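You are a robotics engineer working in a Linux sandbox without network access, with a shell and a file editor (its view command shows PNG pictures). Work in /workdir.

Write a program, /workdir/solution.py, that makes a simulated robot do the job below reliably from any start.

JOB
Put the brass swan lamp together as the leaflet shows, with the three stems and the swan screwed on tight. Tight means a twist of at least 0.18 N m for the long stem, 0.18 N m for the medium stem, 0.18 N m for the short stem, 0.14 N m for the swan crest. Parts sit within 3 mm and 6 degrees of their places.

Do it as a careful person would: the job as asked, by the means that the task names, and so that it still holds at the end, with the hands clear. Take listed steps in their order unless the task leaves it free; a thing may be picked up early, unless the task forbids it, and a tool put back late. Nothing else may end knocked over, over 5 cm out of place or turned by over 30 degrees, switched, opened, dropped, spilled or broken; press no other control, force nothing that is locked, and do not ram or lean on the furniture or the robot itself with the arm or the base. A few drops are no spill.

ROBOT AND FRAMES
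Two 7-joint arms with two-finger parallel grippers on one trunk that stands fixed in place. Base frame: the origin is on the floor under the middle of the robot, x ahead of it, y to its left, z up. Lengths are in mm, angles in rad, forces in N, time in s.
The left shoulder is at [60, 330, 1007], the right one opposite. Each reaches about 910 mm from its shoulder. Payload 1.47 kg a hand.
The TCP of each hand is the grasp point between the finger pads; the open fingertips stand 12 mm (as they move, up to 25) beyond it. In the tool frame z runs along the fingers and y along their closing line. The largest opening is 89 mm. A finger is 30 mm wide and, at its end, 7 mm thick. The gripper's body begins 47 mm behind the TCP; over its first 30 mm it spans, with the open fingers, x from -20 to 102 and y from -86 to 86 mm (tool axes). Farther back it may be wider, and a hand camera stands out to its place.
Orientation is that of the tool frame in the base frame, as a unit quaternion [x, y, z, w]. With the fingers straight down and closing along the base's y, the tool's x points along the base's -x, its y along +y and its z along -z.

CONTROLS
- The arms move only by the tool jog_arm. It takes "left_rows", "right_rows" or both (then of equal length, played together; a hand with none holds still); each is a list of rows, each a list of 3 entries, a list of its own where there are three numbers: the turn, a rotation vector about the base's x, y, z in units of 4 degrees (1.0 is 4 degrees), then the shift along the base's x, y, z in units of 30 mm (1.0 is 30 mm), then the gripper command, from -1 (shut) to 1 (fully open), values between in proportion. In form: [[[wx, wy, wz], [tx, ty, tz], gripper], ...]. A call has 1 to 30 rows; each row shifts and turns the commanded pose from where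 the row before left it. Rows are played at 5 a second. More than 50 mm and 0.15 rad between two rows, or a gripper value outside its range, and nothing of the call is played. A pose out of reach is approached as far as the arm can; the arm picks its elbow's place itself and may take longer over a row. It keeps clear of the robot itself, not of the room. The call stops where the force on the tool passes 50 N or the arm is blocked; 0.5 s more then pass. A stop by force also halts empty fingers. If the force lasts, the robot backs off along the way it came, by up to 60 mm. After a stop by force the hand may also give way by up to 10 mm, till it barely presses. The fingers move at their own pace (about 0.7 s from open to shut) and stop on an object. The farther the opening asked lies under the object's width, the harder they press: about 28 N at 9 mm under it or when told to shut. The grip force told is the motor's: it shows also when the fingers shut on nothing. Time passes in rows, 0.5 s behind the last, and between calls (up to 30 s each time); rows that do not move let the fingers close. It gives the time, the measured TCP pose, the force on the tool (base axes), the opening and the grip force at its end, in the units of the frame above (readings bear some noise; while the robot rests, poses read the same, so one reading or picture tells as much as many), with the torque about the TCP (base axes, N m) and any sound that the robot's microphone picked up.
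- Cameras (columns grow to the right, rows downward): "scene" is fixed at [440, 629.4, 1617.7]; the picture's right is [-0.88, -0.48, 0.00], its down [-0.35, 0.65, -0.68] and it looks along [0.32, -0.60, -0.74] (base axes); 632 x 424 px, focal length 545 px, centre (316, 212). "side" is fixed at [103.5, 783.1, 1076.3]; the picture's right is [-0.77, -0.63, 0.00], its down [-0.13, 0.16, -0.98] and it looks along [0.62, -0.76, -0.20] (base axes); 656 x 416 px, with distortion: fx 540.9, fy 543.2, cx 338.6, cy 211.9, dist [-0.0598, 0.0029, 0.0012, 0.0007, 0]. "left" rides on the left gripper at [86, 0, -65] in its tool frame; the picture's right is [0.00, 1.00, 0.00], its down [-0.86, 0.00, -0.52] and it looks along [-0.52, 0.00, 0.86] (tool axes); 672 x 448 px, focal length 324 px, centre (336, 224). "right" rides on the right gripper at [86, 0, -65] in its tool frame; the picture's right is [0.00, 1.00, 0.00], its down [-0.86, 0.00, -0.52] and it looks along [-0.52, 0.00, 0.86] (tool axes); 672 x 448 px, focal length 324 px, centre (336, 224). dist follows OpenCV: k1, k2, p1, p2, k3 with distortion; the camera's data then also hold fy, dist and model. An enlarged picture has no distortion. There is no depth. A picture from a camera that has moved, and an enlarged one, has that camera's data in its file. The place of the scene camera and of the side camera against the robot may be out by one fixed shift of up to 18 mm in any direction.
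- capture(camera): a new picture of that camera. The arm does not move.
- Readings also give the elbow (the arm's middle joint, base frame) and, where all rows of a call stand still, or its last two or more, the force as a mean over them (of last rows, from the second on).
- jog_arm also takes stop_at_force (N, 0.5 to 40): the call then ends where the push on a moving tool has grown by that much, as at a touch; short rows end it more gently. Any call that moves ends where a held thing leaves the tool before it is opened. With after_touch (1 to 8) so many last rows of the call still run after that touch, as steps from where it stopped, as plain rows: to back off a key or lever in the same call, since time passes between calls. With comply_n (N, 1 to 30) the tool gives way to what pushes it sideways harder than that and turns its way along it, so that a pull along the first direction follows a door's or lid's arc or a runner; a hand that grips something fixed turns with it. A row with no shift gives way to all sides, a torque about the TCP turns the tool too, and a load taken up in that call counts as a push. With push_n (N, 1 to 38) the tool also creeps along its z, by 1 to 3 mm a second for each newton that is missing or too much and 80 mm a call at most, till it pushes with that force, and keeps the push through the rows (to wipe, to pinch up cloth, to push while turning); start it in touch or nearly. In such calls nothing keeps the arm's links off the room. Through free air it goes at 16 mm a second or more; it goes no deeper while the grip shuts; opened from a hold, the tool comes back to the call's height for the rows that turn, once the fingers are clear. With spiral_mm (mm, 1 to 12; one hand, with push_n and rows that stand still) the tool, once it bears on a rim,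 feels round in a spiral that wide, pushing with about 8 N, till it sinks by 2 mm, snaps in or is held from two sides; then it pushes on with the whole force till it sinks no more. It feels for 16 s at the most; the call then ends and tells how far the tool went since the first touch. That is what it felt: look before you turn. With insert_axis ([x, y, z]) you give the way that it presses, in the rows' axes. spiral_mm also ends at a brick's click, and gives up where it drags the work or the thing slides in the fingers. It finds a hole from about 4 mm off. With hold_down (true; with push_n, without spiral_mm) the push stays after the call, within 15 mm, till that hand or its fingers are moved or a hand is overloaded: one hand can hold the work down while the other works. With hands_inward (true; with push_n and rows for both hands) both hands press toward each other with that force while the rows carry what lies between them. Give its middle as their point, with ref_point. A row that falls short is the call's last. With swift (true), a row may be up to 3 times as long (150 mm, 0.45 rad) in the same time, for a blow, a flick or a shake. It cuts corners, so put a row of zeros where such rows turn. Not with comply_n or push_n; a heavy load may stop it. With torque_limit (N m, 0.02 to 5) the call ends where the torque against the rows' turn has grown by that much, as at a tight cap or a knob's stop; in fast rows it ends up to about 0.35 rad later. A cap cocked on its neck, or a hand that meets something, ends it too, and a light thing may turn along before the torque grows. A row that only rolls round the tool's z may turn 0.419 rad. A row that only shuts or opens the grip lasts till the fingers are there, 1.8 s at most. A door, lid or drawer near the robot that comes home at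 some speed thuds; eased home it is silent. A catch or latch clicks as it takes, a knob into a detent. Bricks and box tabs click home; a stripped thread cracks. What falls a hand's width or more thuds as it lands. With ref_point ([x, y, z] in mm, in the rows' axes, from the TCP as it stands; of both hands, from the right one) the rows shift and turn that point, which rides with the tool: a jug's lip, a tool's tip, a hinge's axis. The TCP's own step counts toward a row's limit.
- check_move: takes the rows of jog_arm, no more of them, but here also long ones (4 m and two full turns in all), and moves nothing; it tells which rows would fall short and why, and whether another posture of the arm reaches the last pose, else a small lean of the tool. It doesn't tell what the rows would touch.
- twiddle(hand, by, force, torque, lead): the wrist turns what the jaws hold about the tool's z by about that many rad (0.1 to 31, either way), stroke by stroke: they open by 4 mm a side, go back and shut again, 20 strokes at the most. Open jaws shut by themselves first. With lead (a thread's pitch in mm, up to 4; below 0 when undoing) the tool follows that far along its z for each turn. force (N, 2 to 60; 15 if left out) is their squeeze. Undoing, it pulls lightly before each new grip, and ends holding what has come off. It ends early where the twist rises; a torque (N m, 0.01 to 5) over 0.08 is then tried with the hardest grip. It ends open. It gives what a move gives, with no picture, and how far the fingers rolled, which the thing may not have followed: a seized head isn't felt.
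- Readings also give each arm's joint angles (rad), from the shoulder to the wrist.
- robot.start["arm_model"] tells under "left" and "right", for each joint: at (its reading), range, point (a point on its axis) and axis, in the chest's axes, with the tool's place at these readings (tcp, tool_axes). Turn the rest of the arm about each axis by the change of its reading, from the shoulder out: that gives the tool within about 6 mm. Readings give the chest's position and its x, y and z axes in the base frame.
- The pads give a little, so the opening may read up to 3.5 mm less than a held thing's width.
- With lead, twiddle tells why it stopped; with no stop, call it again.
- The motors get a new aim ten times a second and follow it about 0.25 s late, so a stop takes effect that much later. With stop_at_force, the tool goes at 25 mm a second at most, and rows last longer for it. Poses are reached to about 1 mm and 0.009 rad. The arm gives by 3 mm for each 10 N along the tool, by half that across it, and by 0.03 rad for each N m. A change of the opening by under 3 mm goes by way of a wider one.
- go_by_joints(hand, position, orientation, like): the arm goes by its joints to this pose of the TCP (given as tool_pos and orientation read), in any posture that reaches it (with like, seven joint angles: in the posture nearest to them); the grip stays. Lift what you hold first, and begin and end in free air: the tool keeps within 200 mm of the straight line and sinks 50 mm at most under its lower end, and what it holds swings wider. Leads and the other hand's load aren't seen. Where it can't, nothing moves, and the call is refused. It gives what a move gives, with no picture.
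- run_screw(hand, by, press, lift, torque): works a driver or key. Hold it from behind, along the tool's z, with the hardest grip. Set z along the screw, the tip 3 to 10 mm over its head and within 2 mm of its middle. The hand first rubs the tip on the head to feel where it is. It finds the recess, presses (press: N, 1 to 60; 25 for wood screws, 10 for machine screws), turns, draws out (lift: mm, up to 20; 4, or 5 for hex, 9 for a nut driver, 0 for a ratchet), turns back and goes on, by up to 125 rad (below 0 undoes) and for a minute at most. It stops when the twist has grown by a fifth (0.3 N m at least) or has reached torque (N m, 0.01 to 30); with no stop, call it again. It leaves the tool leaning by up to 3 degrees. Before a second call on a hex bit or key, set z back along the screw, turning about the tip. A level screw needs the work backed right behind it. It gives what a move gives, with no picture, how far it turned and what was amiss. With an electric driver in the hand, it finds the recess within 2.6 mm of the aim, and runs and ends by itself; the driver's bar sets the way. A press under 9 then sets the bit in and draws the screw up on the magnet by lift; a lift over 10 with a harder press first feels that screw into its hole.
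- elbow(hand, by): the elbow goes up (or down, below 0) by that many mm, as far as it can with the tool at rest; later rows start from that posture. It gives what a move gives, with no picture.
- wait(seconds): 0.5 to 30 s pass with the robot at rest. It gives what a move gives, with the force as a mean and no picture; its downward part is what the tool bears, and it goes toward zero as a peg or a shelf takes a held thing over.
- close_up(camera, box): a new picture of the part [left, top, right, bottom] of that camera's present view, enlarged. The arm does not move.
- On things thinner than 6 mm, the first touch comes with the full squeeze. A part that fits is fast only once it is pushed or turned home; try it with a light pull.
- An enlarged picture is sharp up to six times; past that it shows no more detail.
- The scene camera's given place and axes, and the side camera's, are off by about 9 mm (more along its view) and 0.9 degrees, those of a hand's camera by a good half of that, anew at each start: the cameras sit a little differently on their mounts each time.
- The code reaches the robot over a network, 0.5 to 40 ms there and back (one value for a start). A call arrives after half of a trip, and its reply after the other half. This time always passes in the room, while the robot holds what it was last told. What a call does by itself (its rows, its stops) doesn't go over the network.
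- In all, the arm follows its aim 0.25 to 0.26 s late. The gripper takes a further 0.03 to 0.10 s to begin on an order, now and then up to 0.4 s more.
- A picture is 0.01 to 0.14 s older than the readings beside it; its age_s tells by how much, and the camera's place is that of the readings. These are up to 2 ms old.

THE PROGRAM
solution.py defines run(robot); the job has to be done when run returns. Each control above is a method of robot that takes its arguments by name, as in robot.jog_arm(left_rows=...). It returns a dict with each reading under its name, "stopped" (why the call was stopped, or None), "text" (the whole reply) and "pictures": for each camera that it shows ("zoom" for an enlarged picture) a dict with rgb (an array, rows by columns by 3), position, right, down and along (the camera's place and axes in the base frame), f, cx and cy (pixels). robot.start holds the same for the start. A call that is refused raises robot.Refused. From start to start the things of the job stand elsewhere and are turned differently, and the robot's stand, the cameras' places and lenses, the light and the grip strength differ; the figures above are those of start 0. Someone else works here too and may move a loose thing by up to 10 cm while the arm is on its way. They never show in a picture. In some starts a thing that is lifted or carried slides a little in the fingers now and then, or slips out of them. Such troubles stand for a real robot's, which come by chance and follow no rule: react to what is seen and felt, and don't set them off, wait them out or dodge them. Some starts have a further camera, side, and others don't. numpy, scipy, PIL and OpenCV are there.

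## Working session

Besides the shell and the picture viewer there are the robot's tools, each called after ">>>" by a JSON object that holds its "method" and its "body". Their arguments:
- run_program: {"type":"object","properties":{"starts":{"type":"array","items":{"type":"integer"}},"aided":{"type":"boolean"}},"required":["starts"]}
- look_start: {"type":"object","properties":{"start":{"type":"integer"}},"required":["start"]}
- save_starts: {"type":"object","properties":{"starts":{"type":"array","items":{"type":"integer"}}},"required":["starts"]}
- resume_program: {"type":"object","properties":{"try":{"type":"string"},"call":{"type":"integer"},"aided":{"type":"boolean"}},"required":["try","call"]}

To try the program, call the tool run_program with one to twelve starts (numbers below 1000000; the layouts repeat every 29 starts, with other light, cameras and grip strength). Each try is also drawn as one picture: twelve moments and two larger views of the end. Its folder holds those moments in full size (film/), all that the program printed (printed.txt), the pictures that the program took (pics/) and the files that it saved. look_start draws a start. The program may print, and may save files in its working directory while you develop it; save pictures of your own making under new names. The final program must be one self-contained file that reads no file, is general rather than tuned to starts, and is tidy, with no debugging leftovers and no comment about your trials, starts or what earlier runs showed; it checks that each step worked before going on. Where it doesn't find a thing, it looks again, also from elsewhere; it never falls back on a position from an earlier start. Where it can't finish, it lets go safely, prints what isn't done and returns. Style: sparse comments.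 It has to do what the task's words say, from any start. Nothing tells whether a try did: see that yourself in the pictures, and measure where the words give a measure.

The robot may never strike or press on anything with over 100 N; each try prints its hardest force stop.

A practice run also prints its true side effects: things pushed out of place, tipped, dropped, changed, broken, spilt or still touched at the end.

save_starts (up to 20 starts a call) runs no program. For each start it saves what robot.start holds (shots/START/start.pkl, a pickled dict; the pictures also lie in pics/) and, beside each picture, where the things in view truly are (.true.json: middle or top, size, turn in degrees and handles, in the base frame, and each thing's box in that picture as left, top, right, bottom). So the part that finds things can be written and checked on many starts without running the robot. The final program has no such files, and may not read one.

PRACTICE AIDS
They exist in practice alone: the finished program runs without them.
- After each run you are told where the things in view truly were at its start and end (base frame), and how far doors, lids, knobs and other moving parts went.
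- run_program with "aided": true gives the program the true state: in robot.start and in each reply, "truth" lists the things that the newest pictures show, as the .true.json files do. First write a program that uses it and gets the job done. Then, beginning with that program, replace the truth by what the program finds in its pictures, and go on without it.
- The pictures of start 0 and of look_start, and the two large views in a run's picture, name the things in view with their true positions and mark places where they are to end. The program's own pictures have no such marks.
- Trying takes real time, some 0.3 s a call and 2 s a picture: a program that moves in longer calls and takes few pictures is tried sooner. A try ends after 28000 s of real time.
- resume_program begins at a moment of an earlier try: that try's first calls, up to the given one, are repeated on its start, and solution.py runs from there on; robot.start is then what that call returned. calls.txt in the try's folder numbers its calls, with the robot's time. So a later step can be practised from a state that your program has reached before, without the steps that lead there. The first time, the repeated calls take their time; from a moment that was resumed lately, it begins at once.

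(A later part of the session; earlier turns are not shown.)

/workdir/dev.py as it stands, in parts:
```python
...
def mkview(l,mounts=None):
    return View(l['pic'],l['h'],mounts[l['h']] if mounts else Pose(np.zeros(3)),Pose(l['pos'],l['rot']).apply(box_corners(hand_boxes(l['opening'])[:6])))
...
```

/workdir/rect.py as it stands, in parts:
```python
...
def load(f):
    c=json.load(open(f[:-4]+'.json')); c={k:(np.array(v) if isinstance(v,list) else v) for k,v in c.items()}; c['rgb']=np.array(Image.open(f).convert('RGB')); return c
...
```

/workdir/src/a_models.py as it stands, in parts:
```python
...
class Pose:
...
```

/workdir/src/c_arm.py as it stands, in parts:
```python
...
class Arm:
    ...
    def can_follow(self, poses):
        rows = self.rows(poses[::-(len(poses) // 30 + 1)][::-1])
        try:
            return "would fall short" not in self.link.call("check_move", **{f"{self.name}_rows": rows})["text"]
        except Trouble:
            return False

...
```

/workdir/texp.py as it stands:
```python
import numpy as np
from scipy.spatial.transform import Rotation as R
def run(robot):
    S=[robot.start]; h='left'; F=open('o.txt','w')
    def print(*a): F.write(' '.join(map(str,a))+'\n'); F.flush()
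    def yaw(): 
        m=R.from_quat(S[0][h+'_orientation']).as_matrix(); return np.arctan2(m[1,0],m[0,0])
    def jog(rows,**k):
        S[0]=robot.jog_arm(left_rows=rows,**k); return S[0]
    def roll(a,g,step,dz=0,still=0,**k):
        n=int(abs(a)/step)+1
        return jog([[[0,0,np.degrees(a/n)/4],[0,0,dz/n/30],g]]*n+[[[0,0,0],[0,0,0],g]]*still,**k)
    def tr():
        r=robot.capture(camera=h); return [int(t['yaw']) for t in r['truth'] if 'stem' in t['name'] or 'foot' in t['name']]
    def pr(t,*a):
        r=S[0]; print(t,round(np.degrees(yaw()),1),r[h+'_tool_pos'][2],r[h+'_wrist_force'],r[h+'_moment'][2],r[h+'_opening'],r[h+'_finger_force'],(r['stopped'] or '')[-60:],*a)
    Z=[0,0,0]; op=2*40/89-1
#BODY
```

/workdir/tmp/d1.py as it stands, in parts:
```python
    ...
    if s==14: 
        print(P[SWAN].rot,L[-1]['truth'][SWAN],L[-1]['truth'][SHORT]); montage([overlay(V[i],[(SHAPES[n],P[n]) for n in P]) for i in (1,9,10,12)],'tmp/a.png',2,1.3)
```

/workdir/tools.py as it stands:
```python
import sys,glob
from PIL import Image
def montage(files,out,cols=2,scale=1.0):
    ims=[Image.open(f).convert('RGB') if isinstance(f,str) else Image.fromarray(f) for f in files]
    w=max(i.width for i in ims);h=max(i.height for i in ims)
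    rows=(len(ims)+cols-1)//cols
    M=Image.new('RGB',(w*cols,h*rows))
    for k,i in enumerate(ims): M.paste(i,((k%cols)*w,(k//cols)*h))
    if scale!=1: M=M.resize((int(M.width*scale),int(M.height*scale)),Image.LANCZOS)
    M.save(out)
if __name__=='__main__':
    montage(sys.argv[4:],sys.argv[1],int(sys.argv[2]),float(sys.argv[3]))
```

```bash
cd /workdir && cat runs/012_start13/o.txt
```

```text
[-91, -41, 160, -139]
tw 148.5 1002.6 [-0.9, -1.4, 0.4] 0.0 38.1 0.1  17.471 [-91, -41, 160, -55]
tw -103.4 1002.2 [-0.5, -0.2, 1.0] 0.02 38.1 0.0  4.398 [-91, -41, 160, 53]
[0.126, 0.353, 0.415, 1.515, -0.157, 1.312, -1.246]
slow 50.6 1002.1 [-3.0, 0.6, 0.3] 0.03 25.9 28.0  [-91, -41, 160, 49] [0.04, 0.0, -0.01, 0.0]
slow 46.9 1002.1 [-3.0, 2.0, 0.7] 0.04 25.9 27.9  [-91, -41, 160, 45] [0.08, -0.01, 0.03, 0.0]
slow 43.5 1002.1 [-3.7, 1.2, 1.8] 0.04 25.9 28.3  [-91, -41, 160, 42] [0.05, 0.05, 0.04, 0.0]
slow 40.0 1002.0 [-3.4, 1.1, 0.1] 0.06 25.9 28.2  [-91, -41, 160, 39] [0.04, -0.01, 0.02, 0.04]
slow 36.4 1002.0 [0.1, -0.2, -0.4] 0.05 25.9 28.1  [-91, -41, 160, 35] [0.02, 0.02, 0.04, 0.05]
slow 33.2 1002.0 [-3.0, 2.2, 0.0] 0.03 25.9 28.4  [-91, -41, 160, 32] [-0.01, -0.02, 0.04, 0.04]
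slow 29.8 1002.0 [-3.4, 1.5, -0.4] 0.07 25.9 28.1  [-91, -41, 160, 28] [0.0, -0.03, 0.02, -0.03]
slow 26.2 1002.0 [-1.1, 0.1, -0.3] 0.0 25.9 27.4  [-91, -41, 160, 25] [0.0, -0.01, -0.03, 0.04]
slow 22.7 1002.0 [-0.2, 0.2, -0.2] 0.01 25.9 27.6  [-91, -41, 160, 21] [-0.01, -0.01, 0.0, 0.01]
slow 19.3 1002.0 [-3.7, 0.4, 2.1] 0.0 25.9 28.0  [-91, -41, 160, 18] [0.05, 0.01, 0.04, 0.0]
slow 15.9 1001.9 [-2.3, 1.5, -0.2] 0.06 25.9 27.9  [-91, -41, 160, 14] [0.01, 0.02, 0.0, 0.0]
slow 12.4 1001.9 [-3.0, 1.6, 0.0] 0.01 25.9 28.0  [-91, -41, 160, 11] [0.02, 0.08, 0.01, -0.02]
slow 9.1 1001.9 [-2.5, 1.5, 0.2] -0.01 25.9 28.1  [-91, -41, 160, 8] [0.02, 0.02, 0.03, 0.06]
slow 5.6 1001.9 [-3.4, 3.4, 1.1] 0.04 25.9 28.1  [-91, -41, 160, 4] [0.04, 0.01, 0.05, 0.0]
slow 1.9 1001.9 [-3.7, 1.8, 0.4] 0.06 25.9 28.3  [-91, -41, 160, 0] [0.05, 0.02, 0.01, 0.02]
slow -1.0 1001.9 [-0.3, 2.0, -0.4] -0.01 25.9 27.8  [-91, -41, 160, -3] [0.01, -0.02, 0.02, 0.02]
slow -5.0 1001.8 [0.1, 1.0, 0.3] -0.02 25.9 27.5  [-91, -41, 160, -7] [0.0, 0.01, 0.02, 0.0]
slow -8.0 1001.8 [0.4, -0.4, 0.2] 0.04 25.9 27.8  [-91, -41, 160, -10] [0.03, 0.05, 0.01, -0.01]
slow -11.7 1001.8 [0.1, -0.2, 0.3] 0.02 25.9 27.9  [-91, -41, 160, -13] [0.0, 0.04, 0.03, 0.02]
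slow -14.9 1001.8 [-2.4, 1.5, 0.6] 0.03 25.9 28.5  [-91, -41, 160, -17] [0.01, 0.02, 0.04, 0.06]
slow -18.4 1001.8 [0.7, 0.2, -0.1] 0.01 25.9 28.4  [-91, -41, 160, -20] [0.01, 0.02, -0.02, 0.0]
slow -22.1 1001.8 [-3.3, 0.6, 1.0] 0.02 25.9 28.1  [-91, -41, 160, -24] [0.0, 0.03, 0.03, 0.03]
[0.02, 0.05, 0.04, -0.01]
fast -56.7 1001.6 [-0.6, 2.4, 0.1] 0.0 25.9 27.9  [-91, -41, 160, -58]
[-91, -41, 160, -58] [0.02, 0.01, 0.0, -0.01]
tw -113.5 1001.7 [0.4, -0.1, -1.1] -0.01 39.2 0.0  0.995 1 [-91, -41, 160, -116]
tw -170.9 1001.7 [0.8, 0.3, -1.0] 0.03 40.1 0.0  0.995 1 [-91, -41, 160, -149]
```

```bash
cd /workdir && tail -5 runs/012_start13/calls.txt; cat > tmp/body.py <<'E'
    print(tr())
    roll(2.5-S[0][h+'_joint angles'][6],op,0.4)
    jog([[Z,Z,-1]])
    for k in range(22):
        roll(-0.06,-1,0.03); pr('slow',tr(),round(np.mean([robot.wait(seconds=0.5)[h+'_moment'][2] for _ in range(6)]),3))
    print([robot.wait(seconds=3)[h+'_moment'][2] for _ in range(6)])
    roll(-0.6,-1,0.3); pr('fast',tr())
    jog([[Z,Z,op]]); print(tr(),[robot.wait(seconds=0.5)[h+'_moment'][2] for _ in range(4)])
    for k in range(2):
        S[0]=robot.twiddle(hand=h,by=3,force=60,torque=0.5); pr('tw',S[0]['fingers rolled'],S[0]['strokes'],tr())
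E
cat texp.py tmp/body.py > solution.py
```

```text
494 926.0 s wait
495 932.4 s twiddle
496 932.4 s capture
497 938.7 s twiddle
498 938.8 s capture
```

>>> {"method": "resume_program", "body": {"try": "012_start13", "call": 495, "aided": true}}

```text
start 13: the program ran to its end; ended at 1161 s after 197 calls; force stops 0; side effects: none; picture: runs/013_start13/film.png
truly, at the start (base frame, mm): lamp foot middle [571.0, 79.0, 789.0], turned -90.0 degrees; drip dish middle [586.0, 259.0, 767.0], turned -90.0 degrees; lotus collar middle [452.0, 349.0, 764.0], turned -90.0 degrees; five-spout oil bowl middle [581.0, -111.0, 769.0], turned -90.0 degrees; long stem middle [535.0, -25.0, 806.0], turned 2.0 degrees; medium stem middle [371.0, -25.0, 801.0], turned 162.0 degrees; short stem middle [497.0, -270.0, 779.0], turned -169.0 degrees; swan crest middle [363.0, -207.0, 785.0], turned -105.0 degrees; green felt board middle [521.0, 79.0, 753.0], turned -90.0 degrees
truly, at the end (base frame, mm): lamp foot middle [572.0, 78.0, 789.0], turned -92.0 degrees; drip dish middle [572.0, 78.0, 802.0], turned -124.0 degrees; lotus collar middle [572.0, 79.0, 892.0], turned -125.0 degrees; five-spout oil bowl middle [567.0, 75.0, 964.0], turned -59.0 degrees; long stem middle [572.0, 78.0, 859.0], turned -43.0 degrees; medium stem middle [572.0, 78.0, 941.0], turned 155.0 degrees; short stem middle [572.0, 78.0, 996.0], turned -165.0 degrees; swan crest middle [363.0, -207.0, 785.0], turned -105.0 degrees; green felt board middle [521.0, 78.0, 753.0], turned -90.0 degrees; swan lamp leaflet middle [888.0, 217.0, 873.0], turned -84.0 degrees
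```

```bash
cd /workdir && cat runs/013_start13/o.txt
```

```text
[-91, -41, 160, -116]
slow 108.0 1001.8 [-0.1, -1.6, 2.1] 0.02 25.8 27.5  [-91, -41, 160, -120] 0.017
slow 104.5 1001.7 [0.0, -0.2, 1.1] -0.01 25.8 27.6  [-91, -41, 160, -123] 0.028
slow 101.0 1001.7 [0.1, -1.2, 1.1] 0.01 25.8 27.9  [-91, -41, 160, -127] 0.015
slow 97.7 1001.7 [-1.0, 0.5, 2.2] 0.02 25.8 28.1  [-92, -41, 160, -130] 0.025
slow 94.2 1001.7 [-3.2, 0.1, 3.4] 0.01 25.8 28.1  [-92, -41, 160, -134] 0.007
slow 91.0 1001.7 [-0.4, -0.7, 0.4] 0.06 25.8 28.4  [-92, -41, 160, -137] 0.027
slow 87.6 1001.7 [-0.6, 0.0, -0.4] 0.09 25.8 27.8  [-92, -41, 160, -140] 0.04
slow 84.2 1001.7 [-0.3, -0.6, 0.8] 0.11 25.8 28.1  [-92, -41, 160, -143] 0.043
slow 80.8 1001.7 [-1.6, -0.3, 2.3] 0.15 25.8 27.7  [-92, -41, 159, -147] 0.057
slow 77.0 1001.6 [-2.6, 1.7, 1.6] 0.11 25.8 27.9  [-92, -41, 159, -148] 0.027
slow 73.6 1001.5 [-3.0, 1.8, 1.3] 0.14 25.8 27.9  [-92, -41, 159, -148] 0.038
slow 70.1 1001.6 [-0.4, -0.7, 2.1] 0.04 25.8 27.8  [-92, -41, 159, -148] 0.008
slow 66.7 1001.6 [0.2, 0.2, 0.0] 0.09 25.6 28.3  [-92, -41, 159, -148] 0.03
slow 62.9 1001.5 [0.0, 0.4, 1.9] 0.06 25.6 27.9  [-92, -41, 159, -148] -0.022
slow 59.6 1001.4 [0.6, 0.3, 0.5] -0.01 25.3 28.0  [-92, -41, 159, -148] -0.01
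slow 56.6 1001.4 [-0.6, -0.3, 0.6] 0.09 25.3 27.3  [-92, -41, 159, -148] 0.052
slow 52.9 1001.4 [-1.0, -0.9, -0.6] 0.18 25.3 28.1  [-92, -41, 159, -150] 0.063
slow 49.7 1001.4 [0.4, -0.6, 0.4] 0.27 25.3 27.1  [-92, -41, 159, -153] 0.075
slow 46.3 1001.4 [1.1, 1.5, 0.1] 0.24 25.6 28.3  [-92, -41, 158, -155] 0.065
slow 43.1 1001.4 [0.3, 2.3, 0.7] 0.24 25.6 28.1  [-92, -42, 158, -157] 0.087
slow 39.6 1001.4 [-0.1, 2.0, -0.1] 0.21 25.6 27.8  [-92, -42, 157, -158] 0.1
slow 36.0 1001.4 [-0.5, 2.0, 1.0] 0.24 25.6 27.8  [-92, -42, 157, -159] 0.088
[0.04, 0.12, 0.06, 0.07, 0.06, 0.07]
fast 1.0 1001.4 [1.3, 0.8, 0.4] 0.01 25.6 27.1  [-92, -42, 157, -160]
[-92, -42, 157, -160] [0.0, -0.02, 0.03, -0.05]
tw -170.7 1001.3 [-0.7, -1.1, -0.1] 0.0 38.2 0.0  3.002 2 [-92, -42, 156, -163]
tw -102.3 1001.2 [-0.1, 0.0, -0.7] -0.01 39.5 0.0  3.002 3 [-92, -43, 155, -165]
```

```bash
cd /workdir && sed -i "s/if 'stem' in t\['name'\] or/if 'stem' in t['name'] or 'crest' in t['name'] or/" texp.py; cat > tmp/body.py <<'E'
    op=2*72/89-1
    print(tr())
    jog([[Z,[0,0,17/5/30],op]]*5)
    for k in range(8):
        jog([[Z,Z,-1]]); 
        if k<2: pr('grip')
        r=roll(-np.pi+0.45*(k==7),-1,0.3,-0.625,torque_limit=0.15); pr('roll')
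        if r['stopped'] or k==7: break
        jog([[Z,Z,op]]); roll(np.pi,op,0.4)
    print(tr())
    for k in range(26):
        roll(-0.06,-1,0.03); pr('slow',tr(),[l for l in S[0]['text'].split('\n') if 'crack' in l or 'sound' in l])
    jog([[Z,Z,op]]); print(tr())
E
cat texp.py tmp/body.py > solution.py
```

```text
(no output)
```

>>> {"method": "resume_program", "body": {"try": "010_start13", "call": 401, "aided": true}}

```text
start 13: the program ran to its end; ended at 992 s after 87 calls; force stops 0; side effects: none; picture: runs/014_start13/film.png
truly, at the start (base frame, mm): lamp foot middle [571.0, 79.0, 789.0], turned -90.0 degrees; drip dish middle [586.0, 259.0, 767.0], turned -90.0 degrees; lotus collar middle [452.0, 349.0, 764.0], turned -90.0 degrees; five-spout oil bowl middle [581.0, -111.0, 769.0], turned -90.0 degrees; long stem middle [535.0, -25.0, 806.0], turned 2.0 degrees; medium stem middle [371.0, -25.0, 801.0], turned 162.0 degrees; short stem middle [497.0, -270.0, 779.0], turned -169.0 degrees; swan crest middle [363.0, -207.0, 785.0], turned -105.0 degrees; green felt board middle [521.0, 79.0, 753.0], turned -90.0 degrees
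truly, at the end (base frame, mm): lamp foot middle [570.0, 78.0, 789.0], turned -105.0 degrees; drip dish middle [570.0, 78.0, 802.0], turned -137.0 degrees; lotus collar middle [570.0, 79.0, 892.0], turned -148.0 degrees; five-spout oil bowl middle [564.0, 79.0, 964.0], turned -89.0 degrees; long stem middle [570.0, 78.0, 859.0], turned -64.0 degrees; medium stem middle [570.0, 78.0, 941.0], turned 125.0 degrees; short stem middle [570.0, 78.0, 996.0], turned 154.0 degrees; swan crest middle [570.0, 80.0, 1036.0], turned -80.0 degrees; green felt board middle [521.0, 79.0, 753.0], turned -90.0 degrees; swan lamp leaflet middle [888.0, 217.0, 873.0], turned -84.0 degrees
```

```bash
cd /workdir && cat runs/014_start13/o.txt
```

```text
[-91, -41, 159, -155, -28]
grip 136.6 1055.8 [-0.1, 0.3, 0.5] 0.01 15.2 27.9 
roll -43.6 1055.2 [1.7, -2.1, -0.4] 0.03 15.2 28.4 
grip 136.8 1054.9 [1.6, 0.4, -0.1] 0.03 15.3 27.8 
roll -43.2 1054.4 [0.8, -0.9, 0.2] -0.05 15.3 27.7 
roll -43.7 1053.2 [3.1, -2.1, 0.4] 0.03 15.3 28.2 
roll -43.5 1053.5 [0.8, -0.3, 4.1] 0.06 14.5 28.0 
roll -43.2 1051.9 [3.7, -0.8, 1.3] 0.06 15.3 28.0 
roll -43.3 1050.4 [1.9, 0.0, -0.4] 0.03 15.2 27.7 
roll -43.1 1049.2 [0.8, 1.2, 1.6] -0.03 15.0 28.4 
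roll -17.0 1049.0 [-1.0, -0.5, 2.4] -0.06 14.9 28.2 the amount asked; the commanded pose is now the measured one
[-91, -41, 159, -155, -16]
slow -19.8 1049.0 [0.0, 0.1, 0.7] 0.13 14.9 27.9  [-91, -41, 159, -155, -19] []
slow -23.4 1049.0 [-0.1, 0.0, 0.3] 0.2 14.9 27.7  [-91, -41, 159, -155, -22] []
slow -27.1 1049.0 [-0.1, 0.0, 0.2] 0.17 14.9 28.3  [-91, -41, 159, -156, -26] []
slow -30.2 1049.0 [-2.9, 1.0, 0.2] 0.23 14.9 28.4  [-91, -41, 158, -156, -29] []
slow -33.7 1049.0 [-2.7, 0.0, -0.2] 0.27 14.9 28.1  [-91, -41, 158, -158, -31] []
slow -37.1 1049.0 [-0.8, 0.0, 0.5] 0.35 14.9 27.6  [-92, -42, 158, -160, -34] []
slow -40.2 1048.9 [-1.6, -0.9, -0.5] 0.38 14.9 28.1  [-92, -42, 157, -163, -37] []
slow -43.5 1048.8 [-0.9, 0.8, -0.4] 0.49 15.7 27.6  [-92, -42, 156, -166, -40] []
slow -47.1 1048.8 [-0.1, 0.8, -0.4] 0.5 15.7 27.9  [-92, -43, 153, -169, -43] []
slow -50.5 1048.7 [-1.6, 0.4, 0.3] 0.51 15.7 28.2  [-92, -44, 151, -172, -46] []
slow -54.0 1048.7 [0.0, -0.1, 0.4] 0.57 15.7 27.6  [-92, -45, 149, -175, -49] []
slow -57.6 1048.7 [0.9, 0.3, -0.4] 0.44 16.5 28.2  [-92, -46, 149, -176, -50] []
slow -60.9 1048.6 [0.1, 2.3, 2.7] 0.36 16.9 28.3  [-92, -46, 148, -177, -51] []
slow -64.3 1048.5 [-0.3, 1.0, 0.0] 0.37 17.1 27.9  [-92, -46, 148, -178, -51] []
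slow -68.1 1048.4 [1.2, 1.4, -0.6] 0.39 17.8 28.3  [-92, -46, 148, -178, -52] []
slow -71.4 1048.3 [0.2, 2.2, -1.2] 0.33 18.5 27.7  [-92, -46, 147, -179, -53] []
slow -75.1 1048.3 [0.4, 0.5, -2.0] 0.25 18.8 27.5  [-92, -47, 147, -180, -53] []
slow -78.0 1048.1 [-0.2, 2.0, -2.7] 0.54 19.4 28.5  [-92, -47, 146, 180, -54] []
slow -81.4 1048.1 [2.7, -0.6, -3.9] 0.58 19.4 27.6  [-93, -49, 144, 177, -57] []
slow -84.9 1048.2 [3.7, 1.9, -3.5] 0.46 19.4 27.5  [-94, -51, 142, 173, -60] []
slow -88.4 1048.1 [0.1, -1.2, -2.6] 0.58 19.4 27.9  [-96, -53, 139, 170, -64] []
slow -91.9 1048.2 [-0.2, -1.0, -3.1] 0.64 19.4 28.1  [-98, -56, 136, 167, -67] []
slow -95.2 1048.2 [2.7, -0.9, -3.5] 0.58 19.4 28.4  [-100, -58, 133, 163, -70] []
slow -98.9 1048.2 [-0.1, 1.1, -2.5] 0.52 19.4 27.9  [-102, -60, 130, 160, -74] []
slow -101.9 1048.2 [-1.4, -0.6, 0.3] 0.67 19.4 27.5  [-104, -62, 128, 157, -77] []
slow -105.3 1048.2 [-1.0, -2.3, -0.1] 0.72 19.4 27.3  [-105, -64, 126, 154, -80] []
[-105, -64, 125, 154, -80]
```

```bash
cd /workdir && cat >> dev.py <<'E'
def loadlog(d):
    st,L=pickle.load(open(f'runs/{d}/log.pkl','rb'))
    for c,k,r in L:
        for p in r['pictures'].values(): p['rgb']=cv2.imdecode(p['rgb'],1)
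    return st,L
class Replay:
    """serves the logged replies in order"""
    Refused=type('Refused',(Exception,),{})
    def __init__(s,d,stop=None):
        s.start,s.L=loadlog(d); s.i=0; s.stop=stop or len(s.L)
    def __getattr__(s,c):
        def f(**k):
            if s.i>=s.stop: raise StopIteration
            if c=='check_move' and s.L[s.i][0]!=c: return dict(text='',pictures={})
            while s.L[s.i][0]=='check_move' and c!='check_move': s.i+=1
            cc,kk,r=s.L[s.i]; s.i+=1
            assert cc==c or {c,cc}=={'capture','close_up'},(s.i,c,cc)
            return r
        return f
def survey_views(d):
    st,L=loadlog(d); V=[]; last=st
    for c,k,r in L:
        if 'left_tool_pos' in r: last=r
        if r['pictures']:
            h=k['camera']; P=Pose(last[h+'_tool_pos'],Rotation.from_quat(last[h+'_orientation']).as_matrix())
            V.append(mkview(dict(pic=list(r['pictures'].values())[0],h=h,pos=P.pos,rot=P.rot,opening=last[h+'_opening'])))
        if len(V)==20: return V
E
cat > tmp/e1.py <<'E'
from dev import *
st,L=loadlog('010_start13')
for i,(c,k,r) in enumerate(L):
    if c=='check_move' and 'fall short' in r['text']: print(i,len(list(k.values())[0]),r['text'][:420].replace('\n',' | '))
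V=survey_views('010_start0')
v=V[16]; 
r,g,b=np.moveaxis(np.log(v.rgb+4),2,0)
montage([v.rgb.astype(np.uint8),np.uint8(np.dstack([v.wood*255,v.felt*100,v.brass*255]))],'tmp/a.png',2,1.3)
E
./py tmp/e1.py
```

```text
(no output)
```

View /workdir/tmp/a.png

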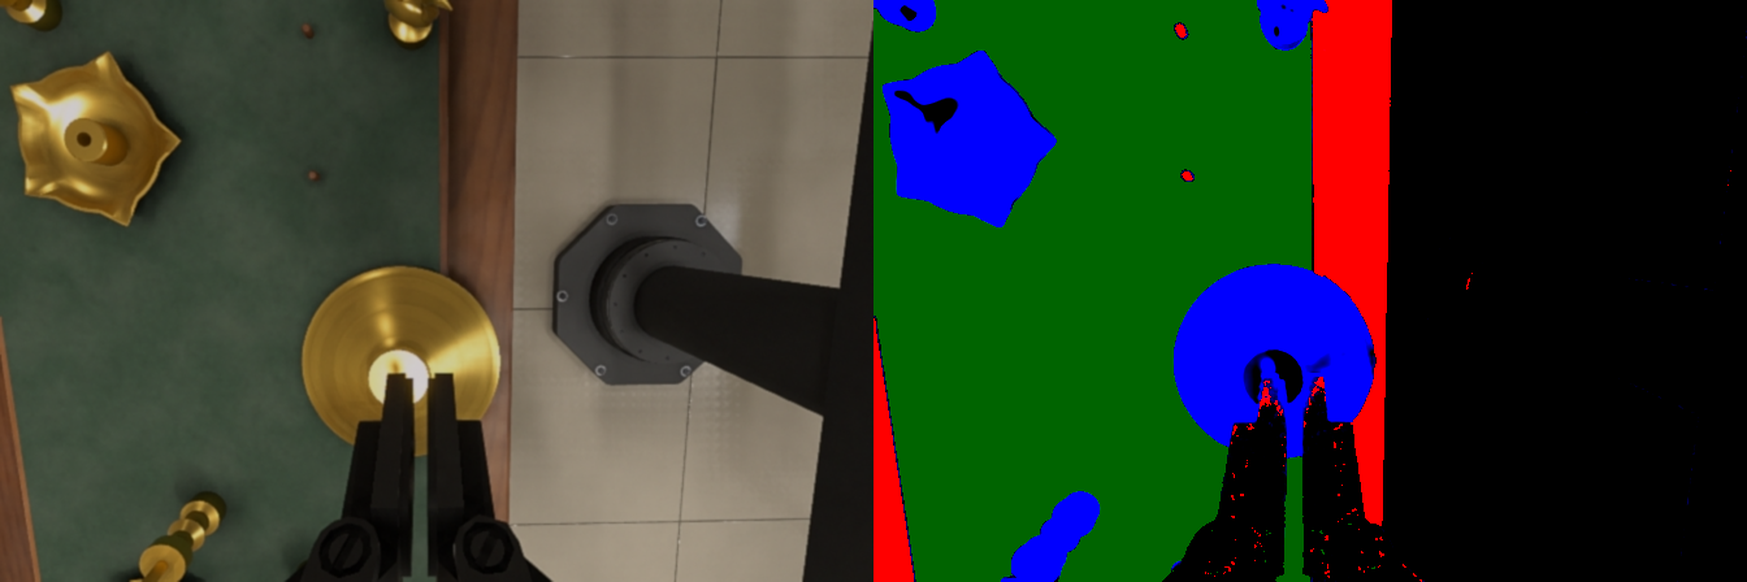

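```bash
cd /workdir && ls && cat build.sh py t_log.py && wc -l src/*.py && cat src/a_models.py
```

```text
__pycache__
base.py
build.sh
core.py
dev.py
pics
py
rect.py
runs
shots
solution.py
src
start0
t_log.py
t_survey.py
texp.py
tmp
tools.py
#!/bin/bash
# usage: build.sh [extra files...]
cd /workdir; cat src/[a-e]_*.py "$@" > solution.py; cat src/[a-e]_*.py > core.py; python3 -m py_compile solution.py
#!/bin/bash
cd /workdir; OMP_NUM_THREADS=1 OPENBLAS_NUM_THREADS=1 PYTHONPATH=$PYTHONPATH:/workdir exec python3 "$@"


# ---- development wrapper
import pickle, traceback, time
np.set_printoptions(precision=2, suppress=True, linewidth=250, legacy='1.25')
_T = {}; _N = [0]; _LOG = []
def _fmt(x):
    if isinstance(x, Pose): return f"<{x.pos} tilt {np.degrees(x.tilt):.1f} yaw {np.degrees(bearing(x.rot[:,0])):.0f}>"
    if isinstance(x, (float, np.floating)): return f"{x:.2f}"
    if isinstance(x, (list, tuple)): return "(" + ", ".join(map(_fmt, x)) + ")"
    return str(x)
def note(*a):
    s = f"[{_N[0]}] " + " ".join(map(_fmt, a))
    if len(a) > 2 and isinstance(a[1], str) and a[1] in _T and isinstance(a[2], Pose):
        t = _T[a[1]]; c = a[2].apply([0.7 * (a[1] == SWAN), -5.2 * (a[1] == BOWL), SHAPES[a[1]].height / 2])
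        s += f" ERR {c - t['centre']} tilt {t['tilt']} yaw {t['yaw']}"
    open("notes.txt", "a").write(s + "\n")
def _wrap(job):
    inner = job.link.call
    def call(c, **k):
        r = inner(c, **k); _N[0] += 1
        for t in r.get("truth", []): _T[t["name"].replace("five-spout ", "")] = t
        _LOG.append((c, k, {**r, "pictures": {n: {**p, "rgb": cv2.imencode(".png", p["rgb"])[1]} for n, p in r["pictures"].items()}}))
        if c != "check_move" and any(w in r["text"] for w in ("sound", "thud", "crack", "heard")): note("SOUND", [l for l in r["text"].split("\n") if any(w in l for w in ("sound", "thud", "crack", "heard"))])
        return r
    job.link.call = call
def run(robot):
    job = Job(robot); _wrap(job); t = time.process_time()
    try: job.run()
    except BaseException: print(traceback.format_exc()[-600:]); note(traceback.format_exc())
    note("end", job.link.state["time"], "cpu", time.process_time() - t)
    pickle.dump((dict(robot.start), _LOG), open("log.pkl", "wb"))
  198 src/a_models.py
  331 src/b_vision.py
  191 src/c_arm.py
  231 src/d_plan.py
  506 src/e_job.py
 1457 total
"""Assembles the brass swan lamp.

The hand cameras are calibrated on the parts themselves. Parts are found by
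fitting their outlines, set on the stud below by sight and feel, and screwed
down to a measured twist. Lengths are in mm, angles in rad.
"""
import contextlib
import copy
import itertools

import cv2
import numpy as np
from scipy.spatial.transform import Rotation

UP = np.array([0.0, 0.0, 1.0])
TURN = 2 * np.pi
HANDS = ["left", "right"]

FOOT, DISH, LONG, COLLAR = "lamp foot", "drip dish", "long stem", "lotus collar"
MEDIUM, BOWL, SHORT, SWAN = "medium stem", "oil bowl", "short stem", "swan crest"
ORDER = [FOOT, DISH, LONG, COLLAR, MEDIUM, BOWL, SHORT, SWAN]

STUD_RADIUS, HOLE_RADIUS = 3.6, 4.35
PITCH, THREAD_DEPTH = 1.25, 5.0


class Trouble(Exception):
    """A step did not work; the scene has to be looked at again."""


# ---------------------------------------------------------------- geometry

def norm(v):
    return float(np.linalg.norm(v))


def unit(v):
    return np.asarray(v, float) / max(norm(v), 1e-9)


def wrap(angle, period=TURN):
    return (angle + period / 2) % period - period / 2


def rotation(vector):
    return Rotation.from_rotvec(vector).as_matrix()


def rotvec(matrix):
    return Rotation.from_matrix(matrix).as_rotvec()


def heading(angle):
    return np.array([np.cos(angle), np.sin(angle), 0.0])


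def bearing(v):
    return float(np.arctan2(v[1], v[0]))


def swing(a, b):
    """Rotation vector of the shortest turn from unit vector a to b."""
    axis = np.cross(a, b)
    return unit(axis) * np.arctan2(norm(axis), a @ b)


class Pose:
    def __init__(self, pos, rot=None):
        self.pos = np.array(pos, float)
        self.rot = np.eye(3) if rot is None else rot

    def __matmul__(self, other):
        return Pose(self.apply(other.pos), self.rot @ other.rot)

    def apply(self, points):
        return np.asarray(points, float) @ self.rot.T + self.pos

    def inverse(self):
        return Pose(-self.pos @ self.rot, self.rot.T)

    def shifted(self, by):
        return Pose(self.pos + by, self.rot)

    @property
    def tilt(self):
        return norm(swing(UP, self.rot[:, 2]))


def levelled(pose, height):
    """The pose stood upright at this height."""
    return Pose([*pose.pos[:2], height], rotation(swing(pose.rot[:, 2], UP)) @ pose.rot)


# ---------------------------------------------------------------- the parts

def ring(radius, z, count=48):
    a = np.arange(count) * TURN / count
    radius *= 1 + (np.pi / count) ** 2 / 3
    return np.c_[radius * np.cos(a), radius * np.sin(a), np.full(count, float(z))]


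def turned(*profiles, count=48):
    """One convex piece for each convex list of (radius, height)."""
    return [np.vstack([ring(r, z, count) for r, z in profile]) for profile in profiles]


def stud(low, high):
    return turned([(STUD_RADIUS, low), (STUD_RADIUS, high - 1.8), (2.7, high)], count=24)


def ball(centre, radius):
    return np.vstack([ring(np.sin(a), np.cos(a), 14) for a in np.linspace(0.1, np.pi - 0.1, 8)]) * radius + centre


def around(piece, times):
    return [piece @ rotation(UP * TURN * k / times).T for k in range(times)]


def swan_pieces():
    neck = [(10.5, 27), (15, 34), (11, 44), (12.3, 48.7), (15, 50.3), (19, 49.7)]
    body = [(-17.5, -3), (-15, 2.3), (-3.8, 8.7), (3, 10), (9.5, 8.5), (15.3, 3), (13.7, -3.3), (8, -7.5),
            (-3, -10), (-13, -8.2)]
    tail = [[(-26.3, 38), (-20, 27), (-12, 23.8), (-3.8, 31.5), (-6, 40), (-17, 43.4)],
            [(-22.7, 49.3), (-21.6, 35), (-10, 44.2)], [(-12.3, 53.3), (-20, 43), (-9, 41)],
            [(-3.7, 46.6), (-16, 45.1), (-7.5, 35.7)]]
    joints = [ball([x, 0, z], 3.25) for x, z in neck] + [ball([25.6, 0, 46.1], 0.4)]
    slices = np.linspace(-1.4, 1.4, 9)
    return (turned([(13.4, 0), (13.4, 12), (7, 16)])
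            + [np.array([(x * np.cos(a), 7.5 * np.sin(a), 23 + z * np.cos(a)) for x, z in body for a in slices])]
            + [np.vstack(pair) for pair in zip(joints, joints[1:])]
            + [np.array([(x, y, z) for x, z in feather for y in (-1.6, 1.6)]) for feather in tail])


class Shape:
    """A part in its own frame: the origin is the middle of its underside."""

    def __init__(self, pieces, rise=0, width=0, band=None, hole=False, screwed=False):
        self.pieces = pieces
        self.rise = rise          # height of the face that carries the next part
        self.width = width        # diameter of the band that the fingers hold
        self.band = band          # that band's lower and upper height
        self.hole = ring(HOLE_RADIUS, rise, 40) if hole else None
        self.screwed = screwed
        inner = np.vstack([p + (p.mean(0) - p) * [k, k, m] for k in (0, .25, .5, .75) for m in (k, 1) for p in pieces])
        self.cloud = inner[np.unique(np.round(inner / 5), axis=0, return_index=True)[1]]
        self.height = inner[:, 2].max()
        self.radius = np.hypot(inner[:, 0], inner[:, 1]).max()
        self.middle = UP * self.cloud[:, 2].mean()

    def solids(self, pose):
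        return [pose.apply(piece) for piece in self.pieces]


SHAPES = {
    FOOT: Shape(turned([(69, 0), (70.3, 5), (62, 11)], [(62, 11), (30, 22)], count=96)
                + turned([(30, 22), (18, 30)], [(18, 30), (20, 33), (19, 35)]) + stud(35, 62), 35, 7.2, (37, 60)),
    DISH: Shape(turned([(45, 2.2), (53, 6), (58.4, 10), (58.4, 10.6)], count=96)
                + turned([(13, 0), (13, 17), (12, 18)]), 18, 26, (2.5, 18), hole=True),
    LONG: Shape(turned([(17, 0), (17, 12), (11, 15)], [(11, 15), (10, 21)],
                       [(10, 21), (15.7, 29), (17.3, 35.5), (14.8, 44), (9.5, 52)], [(9.5, 52), (9, 60)],
                       [(9, 60), (15, 64), (15, 75)]) + stud(75, 96), 75, 30, (64, 75), screwed=True),
    COLLAR: Shape(turned([(8, 0), (23.5, 2), (23.5, 10), (8, 12)], count=24)
                  + around(turned([(11.2, 2), (11.2, 10)], count=24)[0] + [15.25, 0, 0], 12),
                  12, 48, (0, 10), hole=True),
    MEDIUM: Shape(turned([(14, 0), (14, 12), (9, 15)], [(9, 15), (8, 24)], [(8, 24), (12.5, 29), (8, 34)],
                         [(8, 34), (8, 42)], [(8, 42), (14, 46), (14, 55)]) + stud(55, 86),
                  55, 28, (46, 55), screwed=True),
    BOWL: Shape(turned([(24, 0), (34.7, 4), (44.5, 16.3)], count=60) + turned([(13, 4), (13, 21), (12, 22)])
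                + around(np.array([(0, -56, 16.5), (13.2, -43, 16.3), (-13.2, -43, 16.3), (0, -35, 5)]), 5),
                22, 26, (5.5, 22), hole=True),
    SHORT: Shape(turned([(13, 0), (13, 12), (8, 15)], [(8, 15), (7, 22)], [(7, 22), (11, 26), (11, 34)])
                 + stud(34, 43), 34, 22, (26, 34), screwed=True),
    SWAN: Shape(swan_pieces(), 54, 27, (0, 12), screwed=True),
}


def finger_reach(opening):
    """How far the fingertips stand beyond the TCP."""
    return float(np.interp(opening, [0, 20, 35, 50, 70, 89], [24.6, 25.1, 24.5, 22.9, 18.5, 12.1]))


def hand_boxes(opening):
    """The hand as boxes (low corner, high corner) in the tool frame; the first six are the fingers."""
    half, tip = opening / 2, finger_reach(opening)
    boxes = []
    for wide, thick, back, front in ((15, 7.5, tip - 13, tip), (15, 15, tip - 40, tip - 11), (19, 42, -60, tip - 34)):
        boxes += [[(-wide, half, back), (wide, half + thick, front)],
                  [(-wide, -half - thick, back), (wide, -half, front)]]
    boxes += [[(-20, -62, -80), (20, 62, -47)], [(-40, -55, -150), (40, 55, -77)],
              [(66, -18, -88), (103, 18, -47)], [(30, -8, -118), (80, 8, -66)],
              [(-68, -25, -170), (0, 25, -115)], [(-46, -46, -300), (46, 46, -150)]]
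    return np.array(boxes, float)


def box_corners(boxes):
    pick = np.array(list(itertools.product((0, 1), repeat=3)))
    return boxes[:, pick, np.arange(3)]
```

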